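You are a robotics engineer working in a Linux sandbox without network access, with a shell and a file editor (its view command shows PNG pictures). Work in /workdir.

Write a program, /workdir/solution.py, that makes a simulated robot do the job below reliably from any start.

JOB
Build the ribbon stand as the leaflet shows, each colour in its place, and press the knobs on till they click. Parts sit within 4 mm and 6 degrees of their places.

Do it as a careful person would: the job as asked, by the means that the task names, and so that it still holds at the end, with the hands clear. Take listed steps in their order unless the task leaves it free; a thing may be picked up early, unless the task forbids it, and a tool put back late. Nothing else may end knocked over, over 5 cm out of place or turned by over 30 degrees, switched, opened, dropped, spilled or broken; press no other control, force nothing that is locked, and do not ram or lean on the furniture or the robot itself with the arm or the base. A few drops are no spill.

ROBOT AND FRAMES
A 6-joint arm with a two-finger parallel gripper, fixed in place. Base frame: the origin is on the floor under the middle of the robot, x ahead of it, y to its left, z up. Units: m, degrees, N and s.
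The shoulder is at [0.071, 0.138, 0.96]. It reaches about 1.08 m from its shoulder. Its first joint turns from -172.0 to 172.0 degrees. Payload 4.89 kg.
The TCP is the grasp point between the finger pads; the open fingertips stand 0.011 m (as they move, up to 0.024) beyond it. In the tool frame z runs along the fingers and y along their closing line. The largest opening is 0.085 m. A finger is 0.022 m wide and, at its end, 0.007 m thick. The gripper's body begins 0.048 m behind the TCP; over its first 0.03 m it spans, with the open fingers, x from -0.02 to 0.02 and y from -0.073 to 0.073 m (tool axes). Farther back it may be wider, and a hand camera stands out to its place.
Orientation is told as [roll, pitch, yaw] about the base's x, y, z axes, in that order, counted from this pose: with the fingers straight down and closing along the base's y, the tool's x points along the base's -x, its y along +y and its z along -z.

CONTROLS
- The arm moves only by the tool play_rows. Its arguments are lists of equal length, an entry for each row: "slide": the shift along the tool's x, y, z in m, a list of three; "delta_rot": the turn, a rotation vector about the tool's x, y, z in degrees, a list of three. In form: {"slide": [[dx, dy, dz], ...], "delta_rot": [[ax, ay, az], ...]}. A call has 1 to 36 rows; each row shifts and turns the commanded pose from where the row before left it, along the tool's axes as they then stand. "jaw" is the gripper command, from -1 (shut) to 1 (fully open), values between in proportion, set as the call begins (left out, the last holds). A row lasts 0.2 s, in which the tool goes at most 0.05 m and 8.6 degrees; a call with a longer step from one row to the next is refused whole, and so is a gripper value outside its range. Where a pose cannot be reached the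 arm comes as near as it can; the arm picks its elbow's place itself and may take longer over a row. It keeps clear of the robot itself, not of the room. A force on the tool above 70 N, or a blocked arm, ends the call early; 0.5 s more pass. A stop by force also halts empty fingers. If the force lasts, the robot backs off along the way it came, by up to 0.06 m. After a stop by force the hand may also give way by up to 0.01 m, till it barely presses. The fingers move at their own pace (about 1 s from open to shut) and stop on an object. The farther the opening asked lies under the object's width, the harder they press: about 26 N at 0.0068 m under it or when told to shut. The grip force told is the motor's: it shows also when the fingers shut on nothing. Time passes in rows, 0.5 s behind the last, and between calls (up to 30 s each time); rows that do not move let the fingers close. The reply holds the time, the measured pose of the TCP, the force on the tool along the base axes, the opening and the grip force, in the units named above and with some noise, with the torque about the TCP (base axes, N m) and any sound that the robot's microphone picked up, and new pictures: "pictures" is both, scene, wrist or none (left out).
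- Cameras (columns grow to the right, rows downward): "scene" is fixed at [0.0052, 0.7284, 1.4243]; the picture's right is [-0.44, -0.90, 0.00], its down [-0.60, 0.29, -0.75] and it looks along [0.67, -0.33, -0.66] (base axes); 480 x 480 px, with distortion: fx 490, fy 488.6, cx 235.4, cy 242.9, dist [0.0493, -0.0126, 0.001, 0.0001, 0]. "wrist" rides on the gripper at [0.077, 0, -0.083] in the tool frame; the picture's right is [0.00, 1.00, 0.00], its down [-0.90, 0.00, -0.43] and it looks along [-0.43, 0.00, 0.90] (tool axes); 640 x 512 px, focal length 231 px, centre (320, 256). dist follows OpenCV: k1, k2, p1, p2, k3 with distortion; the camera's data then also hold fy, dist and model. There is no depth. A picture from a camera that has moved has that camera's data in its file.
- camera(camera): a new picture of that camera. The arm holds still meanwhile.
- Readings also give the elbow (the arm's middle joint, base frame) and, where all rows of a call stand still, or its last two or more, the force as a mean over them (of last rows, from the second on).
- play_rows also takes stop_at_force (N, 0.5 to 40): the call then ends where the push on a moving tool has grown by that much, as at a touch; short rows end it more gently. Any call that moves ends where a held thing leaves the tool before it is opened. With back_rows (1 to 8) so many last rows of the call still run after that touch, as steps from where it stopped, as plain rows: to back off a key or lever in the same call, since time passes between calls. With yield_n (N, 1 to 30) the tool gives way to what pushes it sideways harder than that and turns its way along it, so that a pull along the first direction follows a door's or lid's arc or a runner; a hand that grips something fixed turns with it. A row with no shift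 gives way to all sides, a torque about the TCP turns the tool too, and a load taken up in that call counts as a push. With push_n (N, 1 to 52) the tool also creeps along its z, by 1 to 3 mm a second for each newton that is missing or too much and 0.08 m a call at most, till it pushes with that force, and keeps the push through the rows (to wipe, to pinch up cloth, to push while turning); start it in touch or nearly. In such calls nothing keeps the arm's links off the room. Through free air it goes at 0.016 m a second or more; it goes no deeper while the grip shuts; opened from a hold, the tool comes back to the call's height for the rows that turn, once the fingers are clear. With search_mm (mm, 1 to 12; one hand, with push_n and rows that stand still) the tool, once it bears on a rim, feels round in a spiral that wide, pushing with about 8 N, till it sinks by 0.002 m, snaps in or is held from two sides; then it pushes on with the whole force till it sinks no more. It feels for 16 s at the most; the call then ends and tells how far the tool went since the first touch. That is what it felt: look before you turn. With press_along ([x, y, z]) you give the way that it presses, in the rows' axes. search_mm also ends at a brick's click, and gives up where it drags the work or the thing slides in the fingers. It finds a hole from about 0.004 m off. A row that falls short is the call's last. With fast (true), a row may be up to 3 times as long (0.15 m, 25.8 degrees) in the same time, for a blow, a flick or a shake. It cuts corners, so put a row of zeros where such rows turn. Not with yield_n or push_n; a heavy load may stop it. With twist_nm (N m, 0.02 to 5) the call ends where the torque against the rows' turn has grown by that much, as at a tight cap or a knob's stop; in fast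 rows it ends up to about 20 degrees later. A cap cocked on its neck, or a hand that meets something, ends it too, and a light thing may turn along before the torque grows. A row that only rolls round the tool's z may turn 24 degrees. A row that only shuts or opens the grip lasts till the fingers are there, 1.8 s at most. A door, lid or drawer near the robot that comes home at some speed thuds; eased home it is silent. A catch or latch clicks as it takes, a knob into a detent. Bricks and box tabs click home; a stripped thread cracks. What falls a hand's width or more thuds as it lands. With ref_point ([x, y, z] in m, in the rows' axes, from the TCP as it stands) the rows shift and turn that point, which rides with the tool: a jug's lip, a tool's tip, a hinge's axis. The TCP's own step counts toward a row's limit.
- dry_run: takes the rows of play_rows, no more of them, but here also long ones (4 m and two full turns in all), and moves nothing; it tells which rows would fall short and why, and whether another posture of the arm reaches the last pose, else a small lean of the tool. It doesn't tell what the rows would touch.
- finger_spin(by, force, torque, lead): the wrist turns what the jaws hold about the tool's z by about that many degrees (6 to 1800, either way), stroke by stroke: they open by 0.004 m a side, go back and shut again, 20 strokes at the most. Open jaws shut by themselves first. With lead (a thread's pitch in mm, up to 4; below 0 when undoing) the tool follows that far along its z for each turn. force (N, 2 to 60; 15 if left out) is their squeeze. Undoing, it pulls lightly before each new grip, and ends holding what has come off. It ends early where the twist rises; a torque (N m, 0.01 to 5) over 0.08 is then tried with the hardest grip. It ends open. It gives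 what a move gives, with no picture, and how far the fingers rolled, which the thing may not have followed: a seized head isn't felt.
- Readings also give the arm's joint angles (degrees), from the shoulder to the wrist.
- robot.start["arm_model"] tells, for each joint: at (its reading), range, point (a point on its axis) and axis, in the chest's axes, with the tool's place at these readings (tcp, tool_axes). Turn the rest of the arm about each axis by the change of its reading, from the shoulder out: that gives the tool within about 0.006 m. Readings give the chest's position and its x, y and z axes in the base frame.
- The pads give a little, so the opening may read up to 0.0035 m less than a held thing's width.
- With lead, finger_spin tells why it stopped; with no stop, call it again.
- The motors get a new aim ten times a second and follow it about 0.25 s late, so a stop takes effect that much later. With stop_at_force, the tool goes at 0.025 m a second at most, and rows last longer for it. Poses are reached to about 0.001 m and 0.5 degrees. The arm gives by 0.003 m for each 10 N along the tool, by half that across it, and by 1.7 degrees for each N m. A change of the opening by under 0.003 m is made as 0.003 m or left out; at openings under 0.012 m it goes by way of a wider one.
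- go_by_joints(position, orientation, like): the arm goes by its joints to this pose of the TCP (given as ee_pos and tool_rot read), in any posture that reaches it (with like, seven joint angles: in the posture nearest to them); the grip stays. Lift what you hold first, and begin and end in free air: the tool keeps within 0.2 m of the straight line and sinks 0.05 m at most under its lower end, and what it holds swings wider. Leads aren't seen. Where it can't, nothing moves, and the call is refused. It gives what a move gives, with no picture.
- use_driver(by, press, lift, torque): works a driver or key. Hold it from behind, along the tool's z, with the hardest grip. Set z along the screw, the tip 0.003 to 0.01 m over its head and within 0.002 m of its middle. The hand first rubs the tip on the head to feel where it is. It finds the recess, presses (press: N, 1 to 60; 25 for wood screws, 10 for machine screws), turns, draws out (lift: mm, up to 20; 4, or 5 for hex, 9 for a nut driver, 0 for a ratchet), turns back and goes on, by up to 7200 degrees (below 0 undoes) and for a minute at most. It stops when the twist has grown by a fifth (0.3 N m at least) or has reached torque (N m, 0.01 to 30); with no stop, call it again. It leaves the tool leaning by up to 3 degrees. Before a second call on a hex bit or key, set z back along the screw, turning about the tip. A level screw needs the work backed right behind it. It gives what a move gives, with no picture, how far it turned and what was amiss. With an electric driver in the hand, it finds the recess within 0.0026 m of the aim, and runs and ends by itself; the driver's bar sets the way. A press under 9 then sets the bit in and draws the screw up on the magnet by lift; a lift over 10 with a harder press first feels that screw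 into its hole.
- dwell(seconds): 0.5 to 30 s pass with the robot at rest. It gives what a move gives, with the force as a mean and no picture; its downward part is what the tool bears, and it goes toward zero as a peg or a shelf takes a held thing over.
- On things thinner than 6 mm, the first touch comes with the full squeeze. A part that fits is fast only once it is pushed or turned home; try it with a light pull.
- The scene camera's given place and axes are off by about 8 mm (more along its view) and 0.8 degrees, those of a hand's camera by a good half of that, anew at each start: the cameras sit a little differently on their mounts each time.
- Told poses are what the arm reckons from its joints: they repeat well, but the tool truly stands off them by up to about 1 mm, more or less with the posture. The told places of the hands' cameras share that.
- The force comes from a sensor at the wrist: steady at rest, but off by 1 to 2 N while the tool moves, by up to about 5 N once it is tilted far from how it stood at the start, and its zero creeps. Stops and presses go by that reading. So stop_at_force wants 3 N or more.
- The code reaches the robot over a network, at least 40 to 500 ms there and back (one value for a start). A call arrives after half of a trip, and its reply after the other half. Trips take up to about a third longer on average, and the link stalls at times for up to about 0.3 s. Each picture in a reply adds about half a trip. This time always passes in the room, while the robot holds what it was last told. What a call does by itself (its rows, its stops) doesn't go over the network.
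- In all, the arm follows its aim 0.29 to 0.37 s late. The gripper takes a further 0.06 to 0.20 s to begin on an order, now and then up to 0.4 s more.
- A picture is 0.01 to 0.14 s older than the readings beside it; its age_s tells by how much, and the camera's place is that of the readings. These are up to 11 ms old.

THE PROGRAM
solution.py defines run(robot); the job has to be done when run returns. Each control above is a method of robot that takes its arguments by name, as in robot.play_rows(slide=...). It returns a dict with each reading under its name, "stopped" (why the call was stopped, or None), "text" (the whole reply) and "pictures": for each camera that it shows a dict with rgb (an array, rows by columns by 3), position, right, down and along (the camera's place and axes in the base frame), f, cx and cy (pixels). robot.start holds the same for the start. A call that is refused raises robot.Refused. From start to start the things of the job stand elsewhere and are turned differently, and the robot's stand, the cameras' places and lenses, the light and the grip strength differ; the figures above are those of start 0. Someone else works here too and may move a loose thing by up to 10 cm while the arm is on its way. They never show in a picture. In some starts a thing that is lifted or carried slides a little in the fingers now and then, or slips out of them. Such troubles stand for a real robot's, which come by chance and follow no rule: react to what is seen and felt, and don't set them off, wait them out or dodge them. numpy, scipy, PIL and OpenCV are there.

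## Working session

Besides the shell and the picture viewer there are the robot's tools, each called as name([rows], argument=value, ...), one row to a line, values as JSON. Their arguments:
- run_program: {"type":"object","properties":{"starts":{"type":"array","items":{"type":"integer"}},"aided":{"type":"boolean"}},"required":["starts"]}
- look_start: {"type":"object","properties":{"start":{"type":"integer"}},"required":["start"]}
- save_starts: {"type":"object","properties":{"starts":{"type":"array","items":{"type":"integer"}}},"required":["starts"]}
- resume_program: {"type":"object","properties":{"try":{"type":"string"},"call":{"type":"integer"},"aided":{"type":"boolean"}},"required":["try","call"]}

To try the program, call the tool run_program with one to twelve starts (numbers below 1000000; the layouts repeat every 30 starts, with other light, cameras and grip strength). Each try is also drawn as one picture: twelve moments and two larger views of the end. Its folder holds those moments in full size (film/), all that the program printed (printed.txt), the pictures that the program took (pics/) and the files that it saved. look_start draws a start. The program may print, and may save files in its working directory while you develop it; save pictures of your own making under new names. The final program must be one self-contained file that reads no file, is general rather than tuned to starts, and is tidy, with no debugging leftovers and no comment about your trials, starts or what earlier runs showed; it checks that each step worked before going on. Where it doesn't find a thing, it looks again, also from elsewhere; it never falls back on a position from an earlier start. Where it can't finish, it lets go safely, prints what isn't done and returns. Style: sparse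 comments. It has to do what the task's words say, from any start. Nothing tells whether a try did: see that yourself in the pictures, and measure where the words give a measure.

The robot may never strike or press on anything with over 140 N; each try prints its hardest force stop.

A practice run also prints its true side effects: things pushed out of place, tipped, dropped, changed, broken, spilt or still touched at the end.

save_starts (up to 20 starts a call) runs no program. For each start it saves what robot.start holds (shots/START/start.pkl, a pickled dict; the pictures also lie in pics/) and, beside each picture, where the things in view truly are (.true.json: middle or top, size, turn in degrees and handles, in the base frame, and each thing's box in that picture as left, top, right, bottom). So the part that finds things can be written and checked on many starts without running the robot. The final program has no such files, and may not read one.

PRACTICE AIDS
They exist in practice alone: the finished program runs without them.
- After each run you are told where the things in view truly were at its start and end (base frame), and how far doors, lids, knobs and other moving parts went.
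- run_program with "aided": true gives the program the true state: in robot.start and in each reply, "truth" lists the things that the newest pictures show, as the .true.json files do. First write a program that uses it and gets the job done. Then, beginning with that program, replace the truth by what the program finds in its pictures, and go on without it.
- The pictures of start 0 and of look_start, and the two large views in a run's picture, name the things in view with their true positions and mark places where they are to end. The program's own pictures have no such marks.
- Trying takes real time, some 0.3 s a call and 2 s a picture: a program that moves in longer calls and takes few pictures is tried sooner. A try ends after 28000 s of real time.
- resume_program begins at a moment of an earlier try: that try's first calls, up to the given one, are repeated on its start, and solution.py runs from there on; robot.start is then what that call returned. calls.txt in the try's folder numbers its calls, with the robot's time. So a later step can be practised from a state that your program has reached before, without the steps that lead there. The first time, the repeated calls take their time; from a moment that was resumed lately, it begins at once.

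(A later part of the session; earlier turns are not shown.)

```bash
cd /workdir && cat src/e_move.py src/f_job.py tail.py mk.sh dev.py ed.py
```

```text
class Setback(Exception):
    """A step did not work out; it may be tried again."""


class Arm:
    """The robot's controls, in terms of poses in the base frame."""

    def __init__(self, robot):
        self.robot = robot
        self.kinematics = Kinematics(robot.start)
        self.read(robot.start)
        self.mount = Mount(robot.start["pictures"]["wrist"], self.pose)

    def read(self, reply):
        self.reply = reply
        self.pose = Pose(reply["ee_pos"], Rotation.from_euler("xyz", reply["tool_rot"], degrees=True).as_matrix() @ TOOL_DOWN)
        self.opening = reply["gripper_width"]
        self.force = np.array(reply.get("mean force", reply["wrist_force"]))
        return reply["stopped"]

    def look(self):
        if "wrist" not in self.reply["pictures"]:
            self.stay(1, pictures="wrist")
        return View(self.reply["pictures"]["wrist"], self.pose, self.opening, self.mount)

    def reaches(self, tool):
        spare, roll, _ = self.kinematics.solve(tool)
        low, high = self.kinematics.roll_range
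        return 0.012 < spare < 0.6 and low + 4 < roll < high - 4

    def outward(self, point):
        return heading(point - self.kinematics.foot)

    def steps(self, corners, stride):
        """Poses along straight legs, eased at the corners, with the last joint kept within its range."""
        poses = []
        for a, b in zip(corners, corners[1:]):
            roll_a, roll_b = self.kinematics.solve(a)[1], self.kinematics.solve(b)[1]
            a, b = a * Pose(R=turn([0, 0, -roll_a])), b * Pose(R=turn([0, 0, -roll_b]))
            distance, angle = a.gap(b)
            count = int(1.35 * max(distance / stride, (angle + abs(roll_b - roll_a)) / 8.4)) + 1
            for k in range(1, count + 1):
                share = k / count - 0.05 * np.sin(2 * np.pi * k / count)
                poses.append(a.towards(b, share) * Pose(R=turn([0, 0, roll_a + share * (roll_b - roll_a)])))
        return poses

    def play(self, poses, opening=None, **options):
        """Runs through the poses; returns why the arm stopped early, or None."""
        if opening is not None:
            options["jaw"] = float(np.clip(opening / 0.0425 - 1, -1, 1))
        rows = [a.inv() * b for a, b in zip([self.pose] + poses, poses)] + [Pose()] * 2
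        for first in range(0, len(rows), 36):
            batch = rows[first:first + 36]
            stopped = self.read(self.robot.play_rows(slide=[row.p.tolist() for row in batch],
                                                     delta_rot=[turn_vector(row.R).tolist() for row in batch], **options))
            if stopped:
                return stopped
        return None

    def move(self, *corners, stride=0.045, **options):
        return self.play(self.steps([self.pose, *corners], stride), **options)

    def stay(self, rows, **options):
        return self.read(self.robot.play_rows(slide=[[0, 0, 0]] * rows, delta_rot=[[0, 0, 0]] * rows, **options))

    def grip(self, opening):
        self.stay(4, jaw=float(np.clip(opening / 0.0425 - 1, -1, 1)))

    def shift(self, by, stride=0.005, **options):
        """Sideways first, then up or down; the hand keeps its attitude."""
        count = int(abs(by[2]) / stride) + 1
        across = min(count, int(norm(by[:2]) / stride) + 1)
        return self.play([self.pose.shifted(by * [min(1, k / across), min(1, k / across), k / count])
                          for k in range(1, count + 1)], **options)

    def square_up(self, goal):
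        """The arm skips small turns, so it turns away and back until its heading is right."""
        for _ in range(5):
            if abs(turn_vector(goal.R @ self.pose.R.T)[2]) < 0.13:
                break
            self.play([Pose(goal.p + 0.004 * UP, turn([0, 0, 2.5]) @ goal.R), goal])

    def press(self, force, rows=6, **options):
        self.stay(rows, push_n=force, press_along=(-UP @ self.pose.R).tolist(), **options)


class Part:
    def __init__(self, kind, pose=None):
        self.kind, self.pose, self.seat = kind, pose, None


@functools.lru_cache(None)
def hand_spheres(millimetres):
    """Rows of x, y, z and radius that stand for the hand and its camera at this opening."""
    spheres = [(0, 0, z, 0.041) for z in (-0.11, -0.14, -0.17, -0.2)] + [(0.083, 0, -0.096, 0.033), (0.055, 0, -0.12, 0.025)]
    for piece in hand_pieces(millimetres / 1000):
        spheres += [(*(a + b) / 2, 0) for a, b in itertools.combinations_with_replacement(piece[:8], 2)]
    return np.unique(np.round(spheres, 4), axis=0)


class Obstacles:
    """Boxes and cylinders, as pairs of a pose and a solid."""

    def __init__(self, placed):
        self.axes = np.array([pose.R for pose, _ in placed])
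        self.centres = np.array([pose((low + high) / 2 * UP) for pose, (_, _, low, high) in placed])
        self.halves = np.array([(length, width or 9, high - low) for _, (length, width, low, high) in placed]) / 2
        self.round = np.array([solid[1] is None for _, solid in placed])

    def clearance(self, centres, radii=0.0):
        local = np.abs((centres[None] - self.centres[:, None]) @ self.axes)
        local[self.round, :, 0] = np.hypot(local[self.round, :, 0], local[self.round, :, 1])
        beyond = local - self.halves[:, None]
        return float((np.linalg.norm(np.maximum(beyond, 0), axis=2) + np.minimum(beyond.max(2), 0) - radii).min())


# The leaflet's steps, with each part's seat in the base's frame; the label is on the base's -y side.
HOLES = (-PITCH, 0.0, PITCH)
FLOOR = 0.003
STEPS = ([(SPINDLE, x, FLOOR) for x in HOLES]
         + [(RED, -PITCH, 0.028), (GREEN, 0.0, 0.028), (BLUE, PITCH, 0.028)]
         + [(ORANGE, -PITCH, 0.061), (YELLOW, 0.0, 0.05), (PURPLE, PITCH, 0.061), (PINK, 0.0, 0.072)]
         + [(RAIL, 0.0, FLOOR + SHOULDER)]
         + [(KNOB, x, FLOOR + SHOULDER + RAIL.height) for x in HOLES])
TIP = FLOOR + SPINDLE.height
REST_HEIGHT = 0.014
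RACK = [(0.17, 0.04, 0, 0.027), (0.21, 0.024, 0, 0.006)]
REST = [(0.19, 0.024, -REST_HEIGHT, 0)]
LEAFLET = (0.47, 0.62, -0.01, 0.002)
USUAL_TABLE_HEIGHT = 0.74


class Job:
    def __init__(self, robot):
        self.arm = Arm(robot)
        self.table = USUAL_TABLE_HEIGHT
        scene = robot.start["pictures"]["scene"]
        self.centre = scene["position"] + scene["along"] * (self.table - scene["position"][2]) / scene["along"][2]
        self.base = Part(BASE)
        self.parts = [Part(kind) for kind, _, _ in STEPS]
        self.fixtures = {}
        self.held = self.hold = None

    # Planning

    def bodies(self, skip=()):
        parts = [part for part in [self.base] + self.parts if part.pose and part is not self.held and part not in skip]
        return ([(part.pose, solid) for part in parts for solid in part.kind.solids]
                + [(pose, solid) for pose, solids in self.fixtures.values() for solid in solids])

    def obstacles(self, skip=()):
        return Obstacles(self.bodies(skip) + [(Pose(self.table * UP), (9, 9, -1, 0))])

    def room(self, obstacles, tool, opening):
        hand = hand_spheres(round(opening * 1000))
        elbow, w1, w2, w3 = self.arm.kinematics.solve(tool)[2]
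        links = [w3, (w2 + w3) / 2, w2, (w1 + w2) / 2, w1, 0.8 * w1 + 0.2 * elbow]
        return obstacles.clearance(np.vstack([tool(hand[:, :3]), links]), np.r_[hand[:, 3], [0.06] * 6])

    def route(self, goal, opening):
        """Corners of the lowest way to the goal that has room to spare."""
        arm, obstacles = self.arm, self.obstacles()
        load = self.hold(np.vstack(self.held.kind.pieces)) if self.held else np.array([[0, 0, 0.024]])
        if self.held and self.held.kind is RAIL:
            load = self.hold(np.vstack([RAIL.pieces[0] * (share, 1, 1) for share in np.linspace(0, 1, 9)]))

        def room(tool):
            return min(self.room(obstacles, tool, opening), obstacles.clearance(tool(load)))

        ends = [arm.pose, goal]
        needed = min(0.015, room(arm.pose) - 0.001, room(goal) - 0.001)
        hang = max(end.p[2] - end(load)[:, 2].min() for end in ends)
        lowest = max(self.table + hang + (0.05 if self.held else 0.14), min(end.p[2] for end in ends))
        options = sorted(itertools.product(np.arange(0, 0.26, 0.025), (0, 0.04, 0.08, 0.14, 0.22)), key=sum)
        for rise, pull in options:
            above = [end.at_height(max(lowest + rise, end.p[2])) for end in ends]
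            drawn_in = [pose.shifted(-pull * level(arm.outward(pose.p))) for pose in above]
            above = [pose if arm.reaches(pose) else end for pose, end in zip(above, ends)]
            corners = [arm.pose, above[0], *drawn_in, above[1], goal]
            corners = corners[:1] + [b for a, b in zip(corners, corners[1:]) if sum(a.gap(b)) > 1e-6]
            if all(arm.reaches(pose) and room(pose) > needed for pose in arm.steps(corners, 0.025)):
                return corners[1:]
        raise Setback("no free way for the arm")

    def travel(self, goal, opening=None):
        corners = self.route(goal, max(self.arm.opening, opening or 0))
        stopped = self.arm.move(*corners, stride=0.035 if self.held else 0.048, opening=opening, pictures="wrist")
        self.check_grip()
        if stopped:
            raise Setback("the arm was stopped on its way")

    def vantage(self, target, distance, yaw, slant=20, spread=180):
        """A free pose from which the camera looks at the target, towards yaw and slanted from straight down."""
        obstacles = self.obstacles()
        options = itertools.product(np.arange(-spread, spread + 1, 15), (0, 10, -10, 20, -20, 35, -35, -50),
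                                    (0, 0.03, 0.07, 0.12), (0, 15))
        for swing, lean, back, more in sorted(options, key=lambda o: abs(o[0]) + 1.5 * abs(o[1]) + 700 * o[2] + 3 * o[3]):
            if -12 <= slant + more - lean <= 26:
                R = hand_axes(yaw + swing, lean)
                eye = target - (distance + back) * hand_axes(yaw + swing, slant + more)[:, 2]
                tool = Pose(eye - R @ self.arm.mount.on_tool.p, R)
                if self.arm.reaches(tool.shifted(0.02 * UP)) and self.room(obstacles, tool, 0.085) > 0.02:
                    return tool
        return None

    def view_from(self, tool):
        self.travel(tool, None if self.held else 0.085)
        return self.arm.look()

    # Finding things

    def overview(self, stations):
        views, facing = [], self.arm.outward(self.centre)
        for swing, radius, lean in stations:
            tool = Pose(self.arm.kinematics.foot + radius * level(facing + swing), hand_axes(facing + swing, lean))
            views.append(self.view_from(tool.at_height(self.table + 0.33)))
        return views

    def of_kind(self, kind):
        return [part for part in self.parts if part.kind is kind]

    def survey(self):
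        views = self.overview([(-22, 0.6, 10), (0, 0.58, 10), (25, 0.6, 10), (18, 0.72, 28), (-5, 0.72, 28)])
        spools = {}
        for view in views:
            spools.update(find_spools(view, self.table))
        spot = min((pose.p for pose in spools.values()), key=lambda p: norm(p - self.arm.kinematics.foot))
        close = []
        for swing, lean, distance in ((-120, 0, 0.17), (-40, 0, 0.12), (0, 25, 0.15), (40, -20, 0.15), (120, 0, 0.15)):
            R = hand_axes(self.arm.outward(spot) - 10 + swing, lean)
            close.append(self.view_from(Pose(spot - distance * R[:, 2], R)))
        self.table = calibrate(self.arm.mount, views + close, self.table)
        self.centre[2] = self.table
        self.fixtures["leaflet"] = (find_leaflet(views, self.table), [LEAFLET])
        for view in views + close:
            for kind, pose in find_spools(view, self.table).items():
                self.of_kind(kind)[0].pose = fit(kind.shape, [view], pose.at_height(self.table), (5, 5, 0), reaches=(2,))[0]
        for kind, height in ((BASE, 0), (RAIL, REST_HEIGHT), (SPINDLE, 0), (KNOB, 0)):
            parts = self.of_kind(kind) or [self.base]
            masks = [view.coloured(*kind.colour) for view in views]
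            for part, pose in zip(parts, find_standing(kind, views, masks, self.centre + height * UP, 0.65, len(parts))):
                part.pose = pose
        self.fixtures["rest"] = (self.of_kind(RAIL)[0].pose, REST)
        spots = np.array([part.pose.p for part in self.of_kind(SPINDLE)])
        self.fixtures["rack"] = (Pose(spots.mean(0), turn([0, 0, heading(spots[1] - spots[0])])), RACK)
        self.find_label(views + close)

    def find_label(self, views):
        sides = [self.base.pose, self.base.pose * Pose(R=turn([0, 0, 180]))]
        sides.sort(key=lambda pose: -pose.R[:, 1] @ level(self.arm.outward(pose.p)))
        for side in sides:
            tool = self.vantage(side([0, -0.05, 0.014]), 0.2, heading(side.R[:, 1]), 35, 45)
            if tool:
                views = views + [self.view_from(tool)]
            if (label_contrast(views, side) or 0) > 0:
                self.base.pose = side
                return
        self.base.pose = max(sides, key=lambda side: label_contrast(views, side) or 0)

    def unhidden(self, view, part):
        """The view without the other parts that may stand in front of this one."""
        other = copy.copy(view)
        other.free = view.free.copy()
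        for thing in self.parts:
            pose = view.tool * self.hold if thing is self.held else thing.pose
            if pose and thing is not part:
                for piece in thing.kind.pieces:
                    other.paint(other.free, pose(piece), 0)
        other.free = cv2.erode(other.free, np.ones((5, 5)))
        return other

    def track_base(self, view):
        pose, match = fit(BASE.shape, [self.unhidden(view, self.base)], self.base.pose.at_height(self.table),
                          (5, 5, 0.7), (0, 0, 2), reaches=(9, 4, 2))
        if match < 0.5:
            return
        self.base.pose = pose
        for part in self.parts:
            if part.seat:
                part.pose = pose * part.seat

    def track(self, part, view):
        kind = part.kind
        floor = self.table + (REST_HEIGHT if kind is RAIL else 0)
        tilt = (1, 1, 0) if kind is SPINDLE else (0, 0, 2) if kind is RAIL else (0, 0, 0)
        pose, match = fit(RACKED_SPINDLE if kind is SPINDLE else kind.shape, [view], part.pose.at_height(floor),
                          (5, 5, 0.5), tilt, reaches=(7, 4, 2))
        if match > 0.5:
            part.pose = pose

    def measure_hold(self, view):
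        kind = self.held.kind
        hold, match = fit(kind.shape, [view.from_tool()], self.hold, (2, 0.7, 2), (0.5, 2, 1 if kind is RAIL else 0),
                          pivot=self.hold.inv()([0, 0, 0.01]), reaches=(7, 4, 2))
        if match > 0.6:
            self.hold = hold

    # Handling

    def check_grip(self):
        if self.held and self.arm.opening < self.held.kind.width - 0.008:
            part, self.held = self.held, None
            part.pose = None
            raise Setback(f"the {part.kind.name} slipped out")

    def grasp_pose(self, part, yaw, lean):
        kind, R = part.kind, hand_axes(yaw, lean)
        height, depth = {"spindle": (0.075, 0.018), "spool": (kind.height - 0.009, 0.35 * kind.height + 0.001),
                         "rail": (0.005, 0.0055), "knob": (0.016, 0.012)}[kind.family]
        height += 0.003 * abs(np.sin(np.radians(lean)))
        return Pose(part.pose(height * UP) - (fingertip(kind.width) - depth) * R[:, 2], R)

    def placing(self, kind, hold, seat, start):
        """The best turn of a held part about its own axis for putting it on its seat, or None."""
        arm = self.arm
        threaded = [part for part in self.parts if part.seat and abs(part.seat.p[0] - seat.p[0]) < 0.01]
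        obstacles = self.obstacles(threaded + [self.base] + [part for part in self.of_kind(RAIL) if part.seat])
        rise = (BASE.height if kind is SPINDLE else TIP) - seat.p[2] + 0.03
        roll = arm.kinematics.solve(start)[1]
        options = []
        for spin in (0, 180) if kind is RAIL else range(0, 360, 10):
            tool = self.base.pose * Pose(seat.p, turn([0, 0, spin])) * hold.inv()
            if arm.reaches(tool) and arm.reaches(tool.shifted(rise * UP)):
                room = self.room(obstacles, tool, kind.width + 0.014)
                across = abs(tool.R[:, 1] @ self.base.pose.R[:, 0])
                new_roll = arm.kinematics.solve(tool)[1]
                if room > 0.003:
                    options.append((abs(new_roll - roll) / 150 + abs(new_roll) / 150 - 2 * across - 200 * min(room, 0.015), spin))
        return Pose(seat.p, turn([0, 0, min(options)[1]])) if options else None

    def plan_grasp(self, part, seat):
        arm, kind, obstacles = self.arm, part.kind, Obstacles(self.bodies([part]))
        floor = Obstacles([(Pose(self.table * UP), (9, 9, -1, 0))])
        yaws = heading(part.pose.R[:, 0]) + np.array([0, 180]) if kind is RAIL else range(0, 360, 10)
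        options = []
        for yaw, lean in itertools.product(yaws, (0, 6, -6, 12, -12, 18, -18, 25, -25, -32, -40, -48, -56)):
            tool = self.grasp_pose(part, yaw, lean)
            if arm.reaches(tool) and arm.reaches(tool.shifted(0.075 * UP)) and self.room(floor, tool, kind.width) > 0.001:
                room = self.room(obstacles, tool, kind.width + 0.014)
                if room > 0.001:
                    options.append((abs(lean) / 8 + abs(arm.kinematics.solve(tool)[1]) / 100 - 400 * min(room, 0.012), yaw, lean))
        for _, yaw, lean in sorted(options)[:60]:
            tool = self.grasp_pose(part, yaw, lean)
            if self.placing(kind, tool.inv() * part.pose, seat, tool):
                return yaw, lean
        raise Setback(f"no way to take hold of the {kind.name}")

    def pick(self, part, seat):
        arm, kind = self.arm, part.kind
        yaw, lean = self.plan_grasp(part, seat)
        self.travel(self.grasp_pose(part, yaw, lean).shifted((0.075 if kind is SPINDLE else 0.06) * UP), 0.085)
        self.track(part, arm.look())
        grasp = self.grasp_pose(part, yaw, lean)
        if arm.shift(grasp.p - arm.pose.p, opening=kind.width + 0.014, stop_at_force=6, pictures="wrist"):
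            raise Setback(f"the fingers met something on the way to the {kind.name}")
        self.track(part, arm.look())
        self.held, self.hold = part, arm.pose.inv() * part.pose
        arm.grip(0)
        self.check_grip()
        arm.shift((0.045 if kind is SPINDLE else 0.03) * UP, 0.012, pictures="wrist")
        self.check_grip()
        self.measure_hold(arm.look())

    def place(self, seat):
        arm, part = self.arm, self.held
        kind = part.kind
        seat = self.placing(kind, self.hold, seat, arm.pose)
        mouth = BASE.height if kind is SPINDLE else TIP

        def tool_at(height):
            return self.base.pose * seat.at_height(height) * self.hold.inv()

        def way_to(height):
            return self.base.pose(seat.at_height(height).p) - arm.pose(self.hold.p)

        def height():
            return (self.base.pose.inv() * arm.pose * self.hold).p[2]

        self.travel(tool_at(mouth + 0.02))
        view = arm.look()
        self.measure_hold(view)
        self.track_base(view)
        if kind is RAIL:
            arm.square_up(tool_at(mouth + 0.02))
        arm.shift(way_to(mouth + 0.005), pictures="wrist")
        free = arm.force[2]
        low = seat.p[2] - 0.003
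        if kind.family == "spool":
            low = max(low, TIP + 0.004 + PALM - self.hold.p[2])
        arm.shift(way_to(low), 0.004, stop_at_force=6, pictures="wrist")
        self.note("down", height() - seat.p[2])
        if height() > max(low, seat.p[2]) + 0.006:
            arm.press(12, search_mm=4)
            self.note("searched", height() - seat.p[2])
        if kind is KNOB:
            arm.press(26)
            self.note("pressed", height() - seat.p[2])
        if arm.force[2] - free > 3:
            arm.move(arm.pose.shifted(0.0003 * (arm.force[2] - free - 1) * UP))
        arm.grip(kind.width + 0.014)
        self.held, part.seat, part.pose = None, seat, self.base.pose * seat
        arm.move(arm.pose.at_height(self.table + TIP + 0.06), stride=0.025, pictures="wrist")

    def note(self, *words):
        pass

    def build(self):
        self.survey()
        for kind, x, z in STEPS:
            seat = Pose([x, 0, z])
            part = min((part for part in self.of_kind(kind) if not part.seat), key=lambda part: norm(part.pose.p - self.base.pose.p))
            self.pick(part, seat)
            self.place(seat)
        self.overview([(0, 0.6, 10)])


def run(robot):
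    Job(robot).build()


# ---- development harness ----
import pickle as _pk, traceback as _tb, time as _time, sys as _sys
_run = run
_out = []
def _log(*a):
    _out.append(' '.join(str(np.round(x, 4)) if isinstance(x, (float, np.ndarray)) else str(x) for x in a))
def _ps(p):
    return None if p is None else f"{(p.p*1e3).round(1)} z{p.R[:,2].round(3)} yaw{heading(p.R[:,0]):.1f}"
class _Spy:
    def __init__(s, robot):
        s._r = robot; s.start = robot.start; s.Refused = robot.Refused; s.log = [robot.start]; s.n = 0
    def __getattr__(s, name):
        def call(**kw):
            r = getattr(s._r, name)(**kw); r2 = dict(r); r2['call'] = (name, kw); s.log.append(r2)
            known = ('t:', 'ee_pos', 'tool_rot', 'wrist_force', 'mean force', 'moment', 'gripper_w', 'finger_f', 'joint', 'elbow', 'chest', 'stops so far', 'picture')
            extra = ' | '.join(l for l in r['text'].split('\n') if l and not l.startswith(known))
            if 'wrist' in r.get('pictures', {}):
                s.n += 1
            if name == 'camera':
                _log(f"  #{len(s.log)-1} PIC {s.n}", extra[:200])
            else:
                o = {k: (round(v, 2) if isinstance(v, float) else v) for k, v in kw.items() if k not in ('slide', 'delta_rot', 'press_along')}
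                _log(f"  #{len(s.log)-1} t{r['t']} n{len(kw.get('slide', []))}", o or '', r['ee_pos'], r['tool_rot'], 'F', r.get('mean force', r['wrist_force']), 'w', r['gripper_width'], extra[:260])
            return r
        return call
_fit = fit
def fit(shape, views, pose, *a, **k):
    r = _fit(shape, views, pose, *a, **k)
    who = _sys._getframe(1).f_code.co_name
    if not who.startswith(('find_', '<', 'survey', 'note_')):
        _log('    fit', who, round(r[1], 2), 'moved', ((r[0].p - pose.p) * 1e3).round(1), turn_vector(r[0].R @ pose.R.T).round(1), '->', _ps(r[0]))
    return r
def _wrap(cls, name):
    f = getattr(cls, name)
    def g(self, *a, **k):
        _log(name.upper(), *[(x.kind.name, _ps(x.pose)) if isinstance(x, Part) else x.name if isinstance(x, Kind) else _ps(x) if isinstance(x, Pose) else '' for x in a])
        return f(self, *a, **k)
    setattr(cls, name, g)
for _c in [c for c in list(globals().values()) if isinstance(c, type) and c.__name__ in ('Job', 'Finder', 'Bench')]:
    for _n in ('pick', 'place', 'survey', 'find_label', 'search', 'put_down', 'recover', 'inspect', 'find_base', 'press_knob', 'confirm', 'let_go'):
        if _n in vars(_c): _wrap(_c, _n)
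Job.note = lambda self, *a: _log('    NOTE', *a)
def _si(self, *a):
    _log('SETBACK', *a)
Setback.__init__ = _si
def run(robot):
    np.set_printoptions(suppress=True, linewidth=200)
    spy = _Spy(robot); t0 = _time.process_time()
    try:
        _run(spy)
    except Exception:
        _log(_tb.format_exc()); print('CRASH', _tb.format_exc()[-300:])
    spy.camera(camera='wrist'); spy.camera(camera='scene')
    print('setbacks', sum(l.startswith('SETBACK') for l in _out), 'cpu', round(_time.process_time() - t0))
    open('trace.txt', 'w').write('\n'.join(_out))
    _pk.dump(spy.log, open('log.pkl', 'wb'))
cat src/*.py tail.py $1 > solution.py; python3 -c "import solution"
import pickle, cv2, numpy as np, glob, json, sys, os
from mont import mont
def load(run): return pickle.load(open(f'runs/{run}/log.pkl','rb'))
def pics(L): return [r for r in L if 'wrist' in r.get('pictures',{})]
def bgr(r): return r['pictures']['wrist']['rgb'][...,::-1].copy()
np.set_printoptions(suppress=True,linewidth=200,precision=4)
def lib(*names):
    g={}
    exec(compile(''.join(open(f).read() for f in sorted(glob.glob('src/*.py')) if not names or f[4] in names),'core','exec'),g)
    return g
def truth(r,name): return [t for t in r['truth'] if name in t['name']]
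def views_of(G,P):
    rd=lambda r:G['Pose'](r['ee_pos'],G['Rotation'].from_euler('xyz',r['tool_rot'],degrees=True).as_matrix()@G['TOOL_DOWN'])
    M=G['Mount'](P[0]['pictures']['wrist'],rd(P[0]))
    return M,[G['View'](r['pictures']['wrist'],rd(r),r['gripper_width'],M) for r in P]
def show(v): return np.clip(v.rgb*200,0,255).astype(np.uint8)[...,::-1].copy()
def rep(f,a,b,n=1):
    f='/workdir/src/'+f if not f.endswith('tail.py') else '/workdir/tail.py'
    s=open(f).read(); assert s.count(a)>=1,('missing',a[:60]); assert n!=1 or s.count(a)==1,('many',a[:60]); open(f,'w').write(s.replace(a,b))
def between(f,a,b,new):
    f='/workdir/src/'+f
    s=open(f).read(); i=s.index(a); j=s.index(b,i) if b else len(s); open(f,'w').write(s[:i]+new+s[j:])
```

```bash
cd /workdir && ls runs && ls runs/008_start6 && cut -c1-260 runs/008_start6/trace.txt | sed -n 18,110p
```

```text
003_start6
004_start13
004_start15
004_start3
004_start9
005_start3
005_start6
006_start6
007_start6
008_start0
008_start15
008_start3
008_start6
calls.txt
film
film.png
log.pkl
pics
printed.txt
solution.py
trace.txt
    fit track 0.48 moved [ 0.2 -0.1 -0.4] [-0.   0.1 -0. ] -> [512.2 590.6 739.6] z[-0.002  0.001  1.   ] yaw0.0
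  #14 t63.5 n4 {'jaw': -1.0} [0.512, 0.5913, 0.8215] [-0.1, 0.3, -0.2] F [0.28, 0.32, 0.1] w 0.0158 
  #15 t65.8 n6 {'pictures': 'wrist'} [0.5118, 0.5907, 0.866] [-0.1, 0.3, -0.2] F [0.29, 0.07, -0.49] w 0.0158 
    fit measure_hold 0.61 moved [0.5 0.3 0.9] [0.2 0.8 0. ] -> [-0.1 -0.2 82.3] z[-0.005  0.002 -1.   ] yaw179.8
PLACE [-88.   0.   3.] z[0. 0. 1.] yaw0.0
  #16 t69.9 n14 {'pictures': 'wrist'} [0.5879, 0.4149, 0.8697] [0.0, -0.5, 27.2] F [0.35, 0.21, -0.31] w 0.0158 
    fit measure_hold 0.16 moved [-0.7  0.1  0.4] [-0.1  0.  -0. ] -> [-0.8 -0.1 82.7] z[-0.006  0.    -1.   ] yaw179.8
    fit track_base 0.65 moved [-0.1  0.  -0.2] [ 0.  0. -0.] -> [641.2 344.8 739.8] z[0. 0. 1.] yaw-52.7
  #17 t72.2 n5 {'pictures': 'wrist'} [0.5868, 0.4142, 0.8556] [0.0, -0.5, 27.2] F [0.19, 0.4, -0.15] w 0.0158 
  #18 t75.2 n11 {'stop_at_force': 6, 'pictures': 'wrist'} [0.5874, 0.4147, 0.8257] [0.0, -0.5, 27.2] F [-0.2, 0.27, 5.06] w 0.0158 stopped in row 11: the force on the tool changed by as much as was asked; the commanded pose now lies on the row's line, as far a
    NOTE down 0.0006
  #19 t77.0 n3  [0.5873, 0.4148, 0.8265] [0.0, -0.5, 27.2] F [0.44, 0.39, 0.08] w 0.0158 
  #20 t79.2 n4 {'jaw': -0.29} [0.5873, 0.4148, 0.8265] [0.0, -0.5, 27.2] F [0.45, 0.39, 0.18] w 0.0304 
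  #21 t81.7 n7 {'pictures': 'wrist'} [0.5874, 0.4149, 0.9189] [0.0, -0.5, 27.2] F [0.33, 0.24, -0.17] w 0.0304 
PICK ('spindle', '[472.9 629.5 739.8] z[0. 0. 1.] yaw0.0') [0. 0. 3.] z[0. 0. 1.] yaw0.0
  #22 t85.7 n12 {'pictures': 'wrist', 'jaw': 1.0} [0.473, 0.6295, 0.8963] [0.0, -0.2, 79.9] F [0.18, 0.04, -0.09] w 0.0851 
    fit track 0.89 moved [-0.3 -0.4 -0. ] [0.  0.1 0. ] -> [472.7 629.1 740. ] z[ 0.002 -0.001  1.   ] yaw0.0
  #23 t90.4 n18 {'stop_at_force': 6, 'pictures': 'wrist', 'jaw': -0.29} [0.4725, 0.6289, 0.8212] [0.0, -0.2, 79.9] F [0.39, 0.2, 0.13] w 0.0304 
    fit track 0.46 moved [ 0.3  0.2 -0.4] [-0.1 -0.   0. ] -> [473.  629.3 739.6] z[0.002 0.    1.   ] yaw-0.0
  #24 t93.1 n4 {'jaw': -1.0} [0.4725, 0.629, 0.8214] [-0.1, -0.2, 79.9] F [0.51, 0.12, 0.34] w 0.0155 
  #25 t95.3 n6 {'pictures': 'wrist'} [0.4725, 0.6288, 0.866] [0.0, -0.2, 79.9] F [0.15, 0.23, -0.3] w 0.0155 
    fit measure_hold 0.5 moved [ 0.4 -0.   1.5] [0.2 1.  0. ] -> [ 0.4 -0.2 82.7] z[-0.021  0.001 -1.   ] yaw-100.1
PLACE [0. 0. 3.] z[0. 0. 1.] yaw0.0
  #26 t101.4 n24 {'pictures': 'wrist'} [0.6419, 0.3454, 0.8699] [-0.1, 0.0, 37.5] F [0.16, 0.02, -0.15] w 0.0155 
    fit measure_hold 0.01 moved [ 0.9 -0.  -1.7] [-0.1  1.1  0. ] -> [ 0.9 -0.2 79.5] z[-0.023 -0.005 -1.   ] yaw-100.1
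    fit track_base 0.63 moved [1.2 1.2 0.2] [0.  0.  0.8] -> [642.4 346.  740.2] z[0. 0. 1.] yaw-51.8
  #27 t103.8 n6 {'pictures': 'wrist'} [0.6422, 0.3464, 0.8538] [-0.1, 0.0, 37.5] F [0.3, 0.04, 0.05] w 0.0155 
  #28 t105.8 n11 {'stop_at_force': 6, 'pictures': 'wrist'} [0.642, 0.346, 0.8478] [-0.1, 0.1, 37.5] F [-0.2, -0.2, 0.4] w 0.0155 stopped in row 5: the force on the tool changed by as much as was asked; the commanded pose now lies on the row's line, as far alon
    NOTE down 0.0234
  #29 t110.8 n6 {'push_n': 12, 'search_mm': 4} [0.6418, 0.3454, 0.8256] [0.0, 0.2, 37.5] F [-1.46, -0.75, 6.62] w 0.0155 the tool went since the first touch: [-0.0002, -0.0005, -0.0222] | stopped in row 6: it sank and bears again, or is held from two sides; th
    NOTE searched 0.0012
  #30 t112.4 n3  [0.6417, 0.3454, 0.8264] [0.0, 0.2, 37.5] F [0.43, -0.07, 0.1] w 0.0155 
  #31 t114.6 n4 {'jaw': -0.29} [0.6417, 0.3454, 0.8264] [0.0, 0.2, 37.5] F [0.49, -0.08, 0.23] w 0.0304 
  #32 t117.3 n8 {'pictures': 'wrist'} [0.6416, 0.3453, 0.9193] [0.0, 0.2, 37.5] F [0.15, 0.0, 0.14] w 0.0304 
PICK ('spindle', '[434.  668.5 739.7] z[0. 0. 1.] yaw0.0') [88.  0.  3.] z[0. 0. 1.] yaw0.0
  #33 t121.6 n14 {'pictures': 'wrist', 'jaw': 1.0} [0.4347, 0.6693, 0.896] [0.0, 0.0, 50.2] F [0.19, 0.0, -0.02] w 0.0851 
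    fit track 0.89 moved [-0.3 -0.4 -0. ] [0.2 0.  0. ] -> [433.7 668.1 740. ] z[ 0.    -0.003  1.   ] yaw0.0
  #34 t126.2 n17 {'stop_at_force': 6, 'pictures': 'wrist', 'jaw': -0.29} [0.4333, 0.668, 0.8208] [0.0, 0.0, 50.2] F [0.3, 0.0, 0.06] w 0.0307 
    fit track 0.46 moved [ 0.4  0.1 -0.4] [-0.1  0.  -0. ] -> [434.1 668.2 739.6] z[ 0.001 -0.001  1.   ] yaw-0.0
  #35 t128.9 n4 {'jaw': -1.0} [0.4333, 0.668, 0.821] [-0.1, 0.0, 50.2] F [0.37, -0.09, 0.22] w 0.0158 
  #36 t131.1 n6 {'pictures': 'wrist'} [0.433, 0.6675, 0.8654] [0.0, 0.0, 50.2] F [-0.01, -0.05, -0.27] w 0.0158 
    fit measure_hold 0.52 moved [-0.4 -0.1  1.4] [ 0.3  0.9 -0. ] -> [-0.7 -0.3 82.3] z[-0.013  0.004 -1.   ] yaw-129.8
PLACE [88.  0.  3.] z[0. 0. 1.] yaw0.0
  #37 t138.3 n29 {'pictures': 'wrist'} [0.6953, 0.2759, 0.869] [0.0, 0.2, 18.4] F [0.24, -0.11, 0.06] w 0.0158 
    fit measure_hold 0.39 moved [-1.2  0.2  1.5] [ 0.1  0.4 -0. ] -> [-1.6 -0.  82.3] z[-0.005  0.    -1.   ] yaw-129.8
    fit track_base 0.81 moved [-1.2 -1.  -0.1] [ 0.   0.  -0.7] -> [641.2 345.  739.9] z[0. 0. 1.] yaw-52.5
  #38 t140.7 n6 {'pictures': 'wrist'} [0.6951, 0.2756, 0.8544] [0.0, 0.2, 18.4] F [0.28, 0.0, 0.23] w 0.0158 
  #39 t142.6 n11 {'stop_at_force': 6, 'pictures': 'wrist'} [0.6941, 0.2754, 0.8466] [-0.1, 0.2, 18.4] F [-0.2, -0.3, 0.5] w 0.0158 stopped in row 4: the force on the tool changed by as much as was asked; the commanded pose now lies on the row's line, as far al
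    NOTE down 0.0229
  #40 t147.2 n6 {'push_n': 12, 'search_mm': 4} [0.6937, 0.275, 0.8249] [-0.1, 0.1, 18.4] F [-1.2, -0.71, 6.32] w 0.0158 the tool went since the first touch: [-0.0003, -0.0003, -0.0217] | stopped in row 6: it sank and bears again, or is held from two sides; the
    NOTE searched 0.0012
  #41 t148.8 n3  [0.6937, 0.2751, 0.826] [-0.1, 0.1, 18.4] F [-0.04, 0.18, -0.02] w 0.0158 
  #42 t151.2 n4 {'jaw': -0.29} [0.6937, 0.2751, 0.8261] [-0.1, 0.1, 18.4] F [-0.05, 0.2, 0.13] w 0.0304 
  #43 t153.8 n8 {'pictures': 'wrist'} [0.694, 0.275, 0.9188] [-0.1, 0.1, 18.4] F [0.02, 0.15, 0.19] w 0.0304 
PICK ('red spool', '[934.6  -4.2 740. ] z[0. 0. 1.] yaw0.0') [-88.   0.  28.] z[0. 0. 1.] yaw0.0
  #44 t158.4 n16 {'pictures': 'wrist', 'jaw': 1.0} [0.9351, -0.004, 0.8314] [0.3, 0.0, -9.9] F [0.37, 0.3, -0.16] w 0.0851 
    fit track 0.97 moved [-0.4 -0.1 -0.1] [0. 0. 0.] -> [934.2  -4.2 739.9] z[0. 0. 1.] yaw0.0
  #45 t162.6 n15 {'stop_at_force': 6, 'pictures': 'wrist', 'jaw': 0.65} [0.9342, -0.0039, 0.7714] [0.3, 0.0, -9.9] F [0.01, 0.18, 0.16] w 0.07 
    fit track 0.97 moved [-0.   0.1 -0. ] [0. 0. 0.] -> [934.2  -4.1 740. ] z[0. 0. 1.] yaw0.0
  #46 t165.2 n4 {'jaw': -1.0} [0.9343, -0.0039, 0.7718] [0.3, 0.0, -9.9] F [-0.09, 0.1, 0.47] w 0.0548 
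  #47 t167.3 n5 {'pictures': 'wrist'} [0.9344, -0.004, 0.8015] [0.3, 0.0, -9.9] F [-0.07, 0.37, -0.39] w 0.0548 
    fit measure_hold 0.96 moved [0.5 0.2 0.3] [0.  0.2 0. ] -> [ 0.5 -0.2 31.8] z[-0.003  0.006 -1.   ] yaw170.1
PLACE [-88.   0.  28.] z[0. 0. 1.] yaw0.0
  #48 t174.9 n31 {'pictures': 'wrist'} [0.5881, 0.4158, 0.9088] [0.0, 0.0, 17.6] F [0.18, 0.24, -0.37] w 0.0548 
    fit measure_hold 0.96 moved [ 0.1 -0.  -0. ] [0.  0.1 0. ] -> [ 0.5 -0.2 31.7] z[-0.005  0.006 -1.   ] yaw170.1
    fit track_base 0.96 moved [ 0.4  0.6 -0. ] [ 0.   0.  -0.2] -> [641.7 345.6 740. ] z[0. 0. 1.] yaw-52.7
  #49 t177.1 n5 {'pictures': 'wrist'} [0.5893, 0.4158, 0.8957] [0.0, 0.0, 17.6] F [0.1, 0.13, -0.46] w 0.0548 
  #50 t182.9 n25 {'stop_at_force': 6, 'pictures': 'wrist'} [0.5891, 0.4163, 0.8117] [0.0, 0.0, 17.6] F [-0.7, 0.2, 1.0] w 0.0548 stopped in row 24: the force on the tool changed by as much as was asked; the commanded pose now lies on the row's line, as far alo
    NOTE down 0.012
  #51 t191.7 n6 {'push_n': 12, 'search_mm': 4} [0.5875, 0.4119, 0.8119] [1.7, -0.8, 17.8] F [-2.03, 0.08, 7.68] w 0.0548 the tool went since the first touch: [-0.0016, -0.0041, 0.0003] | stopped in row 6: it sank and bears again, or is held from two sides; the
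    NOTE searched 0.0122
  #52 t193.4 n3  [0.5875, 0.412, 0.8138] [1.7, -0.8, 17.8] F [-0.18, -0.09, -0.19] w 0.0548 
  #53 t195.7 n4 {'jaw': 0.65} [0.5875, 0.4121, 0.8138] [1.7, -0.9, 17.8] F [-0.23, -0.12, 0.1] w 0.0709 
  #54 t198.4 n8 {'pictures': 'wrist'} [0.5874, 0.412, 0.9188] [1.7, -0.9, 17.8] F [-0.34, -0.09, 0.01] w 0.0709 
PICK ('green spool', '[864.3 -78.2 740. ] z[0. 0. 1.] yaw0.0') [ 0.  0. 28.] z[0. 0. 1.] yaw0.0
  #55 t204.2 n21 {'pictures': 'wrist', 'jaw': 1.0} [0.8639, -0.0785, 0.8259] [-0.2, -0.2, -20.2] F [0.08, -0.05, 0.06] w 0.0851 
    fit track 0.97 moved [-1.9  0.7 -0.1] [0. 0. 0.] -> [862.4 -77.5 739.9] z[0. 0. 1.] yaw0.0
  #56 t208.4 n15 {'stop_at_force': 6, 'pictures': 'wrist', 'jaw': 0.65} [0.8633, -0.0778, 0.7637] [-0.2, -0.2, -20.1] F [-0.23, -0.1, 0.33] w 0.0703 
    fit track 0.97 moved [ 0.1 -0.1  0. ] [0. 0. 0.] -> [862.5 -77.6 740. ] z[0. 0. 1.] yaw0.0
  #57 t210.8 n4 {'jaw': -1.0} [0.8633, -0.0778, 0.764] [-0.2, -0.2, -20.2] F [-0.31, 0.02, 0.61] w 0.0561 
  #58 t212.8 n5 {'pictures': 'wrist'} [0.863, -0.0777, 0.7935] [-0.2, -0.2, -20.1] F [-0.39, -0.06, -0.48] w 0.0561 
    fit measure_hold 0.96 moved [ 0.  -0.1  0.4] [-0. -0.  0.] -> [ 0.9 -0.1 24. ] z[-0.003 -0.004 -1.   ] yaw159.9
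PLACE [ 0.  0. 28.] z[0. 0. 1.] yaw0.0
  #59 t219.1 n25 {'pictures': 'wrist'} [0.6422, 0.3465, 0.9034] [0.0, 0.0, 7.2] F [-0.27, 0.13, -0.1] w 0.0561 
    fit measure_hold 0.96 moved [0. 0. 0.] [-0.  0. -0.] -> [ 0.9 -0.1 24. ] z[-0.004 -0.004 -1.   ] yaw159.9
    fit track_base 0.97 moved [-0.  -1.  -0.2] [0.  0.  0.2] -> [641.6 344.6 739.8] z[0. 0. 1.] yaw-52.5
  #60 t221.6 n6 {'pictures': 'wrist'} [0.6422, 0.3445, 0.888] [0.0, 0.0, 7.2] F [0.01, 0.01, -0.14] w 0.0561 
  #61 t226.8 n23 {'stop_at_force': 6, 'pictures': 'wrist'} [0.6433, 0.3443, 0.8117] [0.0, 0.0, 7.2] F [-0.4, 0.3, 1.3] w 0.0561 stopped in row 22: the force on the tool changed by as much as was asked; the commanded pose now lies on the row's line, as far alon
    NOTE down 0.0198
  #62 t244.6 n6 {'push_n': 12, 'search_mm': 4} [0.6409, 0.3448, 0.8116] [0.0, -0.2, 7.6] F [-1.18, 0.63, 7.74] w 0.0561 the tool went since the first touch: [-0.0025, 0.0005, 0.0]
    NOTE searched 0.0197
  #63 t246.2 n3  [0.6406, 0.3448, 0.8117] [0.0, -0.2, 7.7] F [0.17, -0.85, 3.91] w 0.0561 
  #64 t248.7 n4 {'jaw': 0.65} [0.6406, 0.3447, 0.8119] [0.0, -0.1, 7.7] F [-0.14, -0.14, 0.22] w 0.0709 
```

```bash
cd /workdir && cut -c1-330 runs/008_start6/trace.txt | tail -48
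```

```text
  #134 t467.6 n6 {'push_n': 26} [0.5883, 0.414, 0.8773] [-0.2, -1.2, 37.6] F [-1.19, 0.06, 19.71] w 0.0238 heard: snap
    NOTE pressed 0.0012
  #135 t469.2 n3  [0.5875, 0.4143, 0.8774] [-0.2, -1.0, 37.6] F [-0.81, 0.18, 14.43] w 0.0238 
  #136 t472.3 n4 {'jaw': -0.11} [0.5869, 0.4142, 0.8779] [-0.2, -0.9, 37.6] F [-0.26, 0.1, -0.01] w 0.038 
  #137 t474.3 n5 {'pictures': 'wrist'} [0.587, 0.4134, 0.9117] [-0.2, -0.9, 37.6] F [-0.14, 0.44, -0.3] w 0.038 
PICK ('knob', '[628.2 533.2 739.9] z[0. 0. 1.] yaw0.0') [  0.   0. 109.] z[0. 0. 1.] yaw0.0
  #138 t477.7 n9 {'pictures': 'wrist', 'jaw': 1.0} [0.6288, 0.5334, 0.8273] [-0.1, 0.3, 29.9] F [0.05, 0.67, -0.34] w 0.0851 
    fit track 0.87 moved [-0.2  0.1 -0.1] [0. 0. 0.] -> [628.  533.3 739.9] z[0. 0. 1.] yaw0.0
  #139 t481.7 n14 {'stop_at_force': 6, 'pictures': 'wrist', 'jaw': -0.11} [0.6275, 0.5331, 0.7671] [-0.1, 0.3, 29.9] F [-0.09, 0.57, 0.04] w 0.0376 
    fit track 0.79 moved [0.5 0.  0. ] [0. 0. 0.] -> [628.5 533.3 740. ] z[0. 0. 1.] yaw0.0
  #140 t484.1 n4 {'jaw': -1.0} [0.6275, 0.5331, 0.7672] [-0.1, 0.3, 29.9] F [-0.17, 0.65, 0.13] w 0.0238 
  #141 t486.1 n5 {'pictures': 'wrist'} [0.6275, 0.5332, 0.7971] [-0.1, 0.3, 29.9] F [-0.28, 0.37, -0.34] w 0.0238 
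    fit measure_hold 0.95 moved [ 0.5  0.1 -0.2] [-0.   0.4  0. ] -> [-0.6 -0.1 26.9] z[-0.002 -0.002 -1.   ] yaw-150.1
PLACE [  0.   0. 109.] z[0. 0. 1.] yaw0.0
  #142 t490.0 n13 {'pictures': 'wrist'} [0.6402, 0.3438, 0.9055] [-0.1, -0.2, 17.9] F [-0.11, 0.28, -0.08] w 0.0238 
    fit measure_hold 0.7 moved [ 0.1 -0.  -0.1] [ 0.   0.2 -0. ] -> [-0.5 -0.2 26.9] z[-0.006 -0.002 -1.   ] yaw-150.1
    fit track_base 0.95 moved [-0.7 -0.8 -0.2] [ 0.   0.  -0.4] -> [640.6 343.3 739.8] z[0. 0. 1.] yaw-52.5
  #143 t492.3 n5 {'pictures': 'wrist'} [0.6406, 0.3432, 0.8907] [-0.1, -0.2, 17.9] F [-0.08, 0.68, -0.06] w 0.0238 
  #144 t494.5 n7 {'stop_at_force': 6, 'pictures': 'wrist'} [0.6404, 0.343, 0.8791] [-0.1, -0.2, 17.9] F [-0.4, 0.2, 1.4] w 0.0238 stopped in row 6: the force on the tool changed by as much as was asked; the commanded pose now lies on the row's line, as far along as the tool got
    NOTE down 0.0035
  #145 t496.9 n6 {'push_n': 26} [0.6421, 0.3436, 0.8772] [-0.1, -0.8, 17.9] F [-1.59, 0.03, 19.74] w 0.0238 heard: snap
    NOTE pressed 0.0016
  #146 t498.5 n3  [0.6421, 0.3437, 0.8773] [0.0, -0.5, 17.9] F [-0.91, -0.17, 14.28] w 0.0238 
  #147 t501.6 n4 {'jaw': -0.11} [0.642, 0.3437, 0.8777] [0.0, -0.5, 17.9] F [-0.26, 0.46, 0.07] w 0.038 
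  #148 t503.6 n5 {'pictures': 'wrist'} [0.6407, 0.3438, 0.9116] [0.0, -0.5, 17.9] F [-0.32, 0.43, -0.21] w 0.038 
PICK ('knob', '[428.2 365.3 739.9] z[0. 0. 1.] yaw0.0') [ 88.   0. 109.] z[0. 0. 1.] yaw0.0
  #149 t507.6 n12 {'pictures': 'wrist', 'jaw': 1.0} [0.428, 0.3649, 0.8284] [0.1, 0.2, 29.9] F [-0.04, 0.71, 0.04] w 0.0848 
    fit track 0.87 moved [-0.2  0.  -0.1] [0. 0. 0.] -> [428.  365.3 739.9] z[0. 0. 1.] yaw0.0
  #150 t511.9 n15 {'stop_at_force': 6, 'pictures': 'wrist', 'jaw': -0.11} [0.4278, 0.365, 0.7674] [0.1, 0.3, 29.9] F [-0.11, 0.73, 0.26] w 0.038 
    fit track 0.69 moved [ 0.4  0.3 -0. ] [0. 0. 0.] -> [428.4 365.6 740. ] z[0. 0. 1.] yaw0.0
  #151 t514.4 n4 {'jaw': -1.0} [0.4278, 0.365, 0.7674] [0.1, 0.3, 29.9] F [-0.22, 0.71, 0.31] w 0.0238 
  #152 t516.5 n5 {'pictures': 'wrist'} [0.4279, 0.3647, 0.797] [0.1, 0.3, 29.9] F [-0.51, 0.22, -0.17] w 0.0238 
    fit measure_hold 0.95 moved [ 0.3 -0.3 -0.3] [0.  0.2 0. ] -> [-0.7 -0.2 27.1] z[ 0.001  0.002 -1.   ] yaw-150.1
PLACE [ 88.   0. 109.] z[0. 0. 1.] yaw0.0
  #153 t521.0 n16 {'pictures': 'wrist'} [0.6932, 0.2743, 0.9066] [-0.1, -0.3, 17.5] F [-0.31, 0.71, -0.09] w 0.0238 
    fit measure_hold 0.7 moved [ 0.3 -0.  -0.2] [0.  0.3 0. ] -> [-0.4 -0.2 26.9] z[-0.004  0.002 -1.   ] yaw-150.1
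    fit track_base 0.91 moved [-0.2  0.1 -0.1] [ 0.  0. -0.] -> [640.4 343.4 739.9] z[0. 0. 1.] yaw-52.5
  #154 t523.4 n6 {'pictures': 'wrist'} [0.6934, 0.2735, 0.8908] [-0.1, -0.3, 17.5] F [-0.04, 0.46, 0.29] w 0.0238 
  #155 t525.7 n7 {'stop_at_force': 6, 'pictures': 'wrist'} [0.6937, 0.2737, 0.8792] [-0.1, -0.3, 17.5] F [-0.3, 0.5, 2.1] w 0.0238 stopped in row 6: the force on the tool changed by as much as was asked; the commanded pose now lies on the row's line, as far along as the tool got
    NOTE down 0.0033
  #156 t528.0 n6 {'push_n': 26} [0.6956, 0.2742, 0.8771] [-0.2, -0.8, 17.5] F [-1.34, 0.3, 19.63] w 0.0238 heard: snap
    NOTE pressed 0.0012
  #157 t529.7 n3  [0.6951, 0.2739, 0.8773] [-0.1, -0.9, 17.5] F [-0.21, 0.69, 13.96] w 0.0238 
  #158 t532.9 n4 {'jaw': -0.11} [0.695, 0.2741, 0.8777] [-0.1, -0.9, 17.5] F [-0.34, 0.5, 0.16] w 0.0376 
  #159 t535.1 n5 {'pictures': 'wrist'} [0.6939, 0.274, 0.9113] [0.1, -0.5, 17.5] F [-0.35, 0.54, 0.0] w 0.0376 
  #160 t537.9 n8 {'pictures': 'wrist', 'jaw': 1.0} [0.5962, 0.2712, 1.0703] [-0.3, -9.9, 27.0] F [-0.77, 0.47, 0.43] w 0.0848 
  #161 PIC 111 taken
  #162 PIC 111 taken
```

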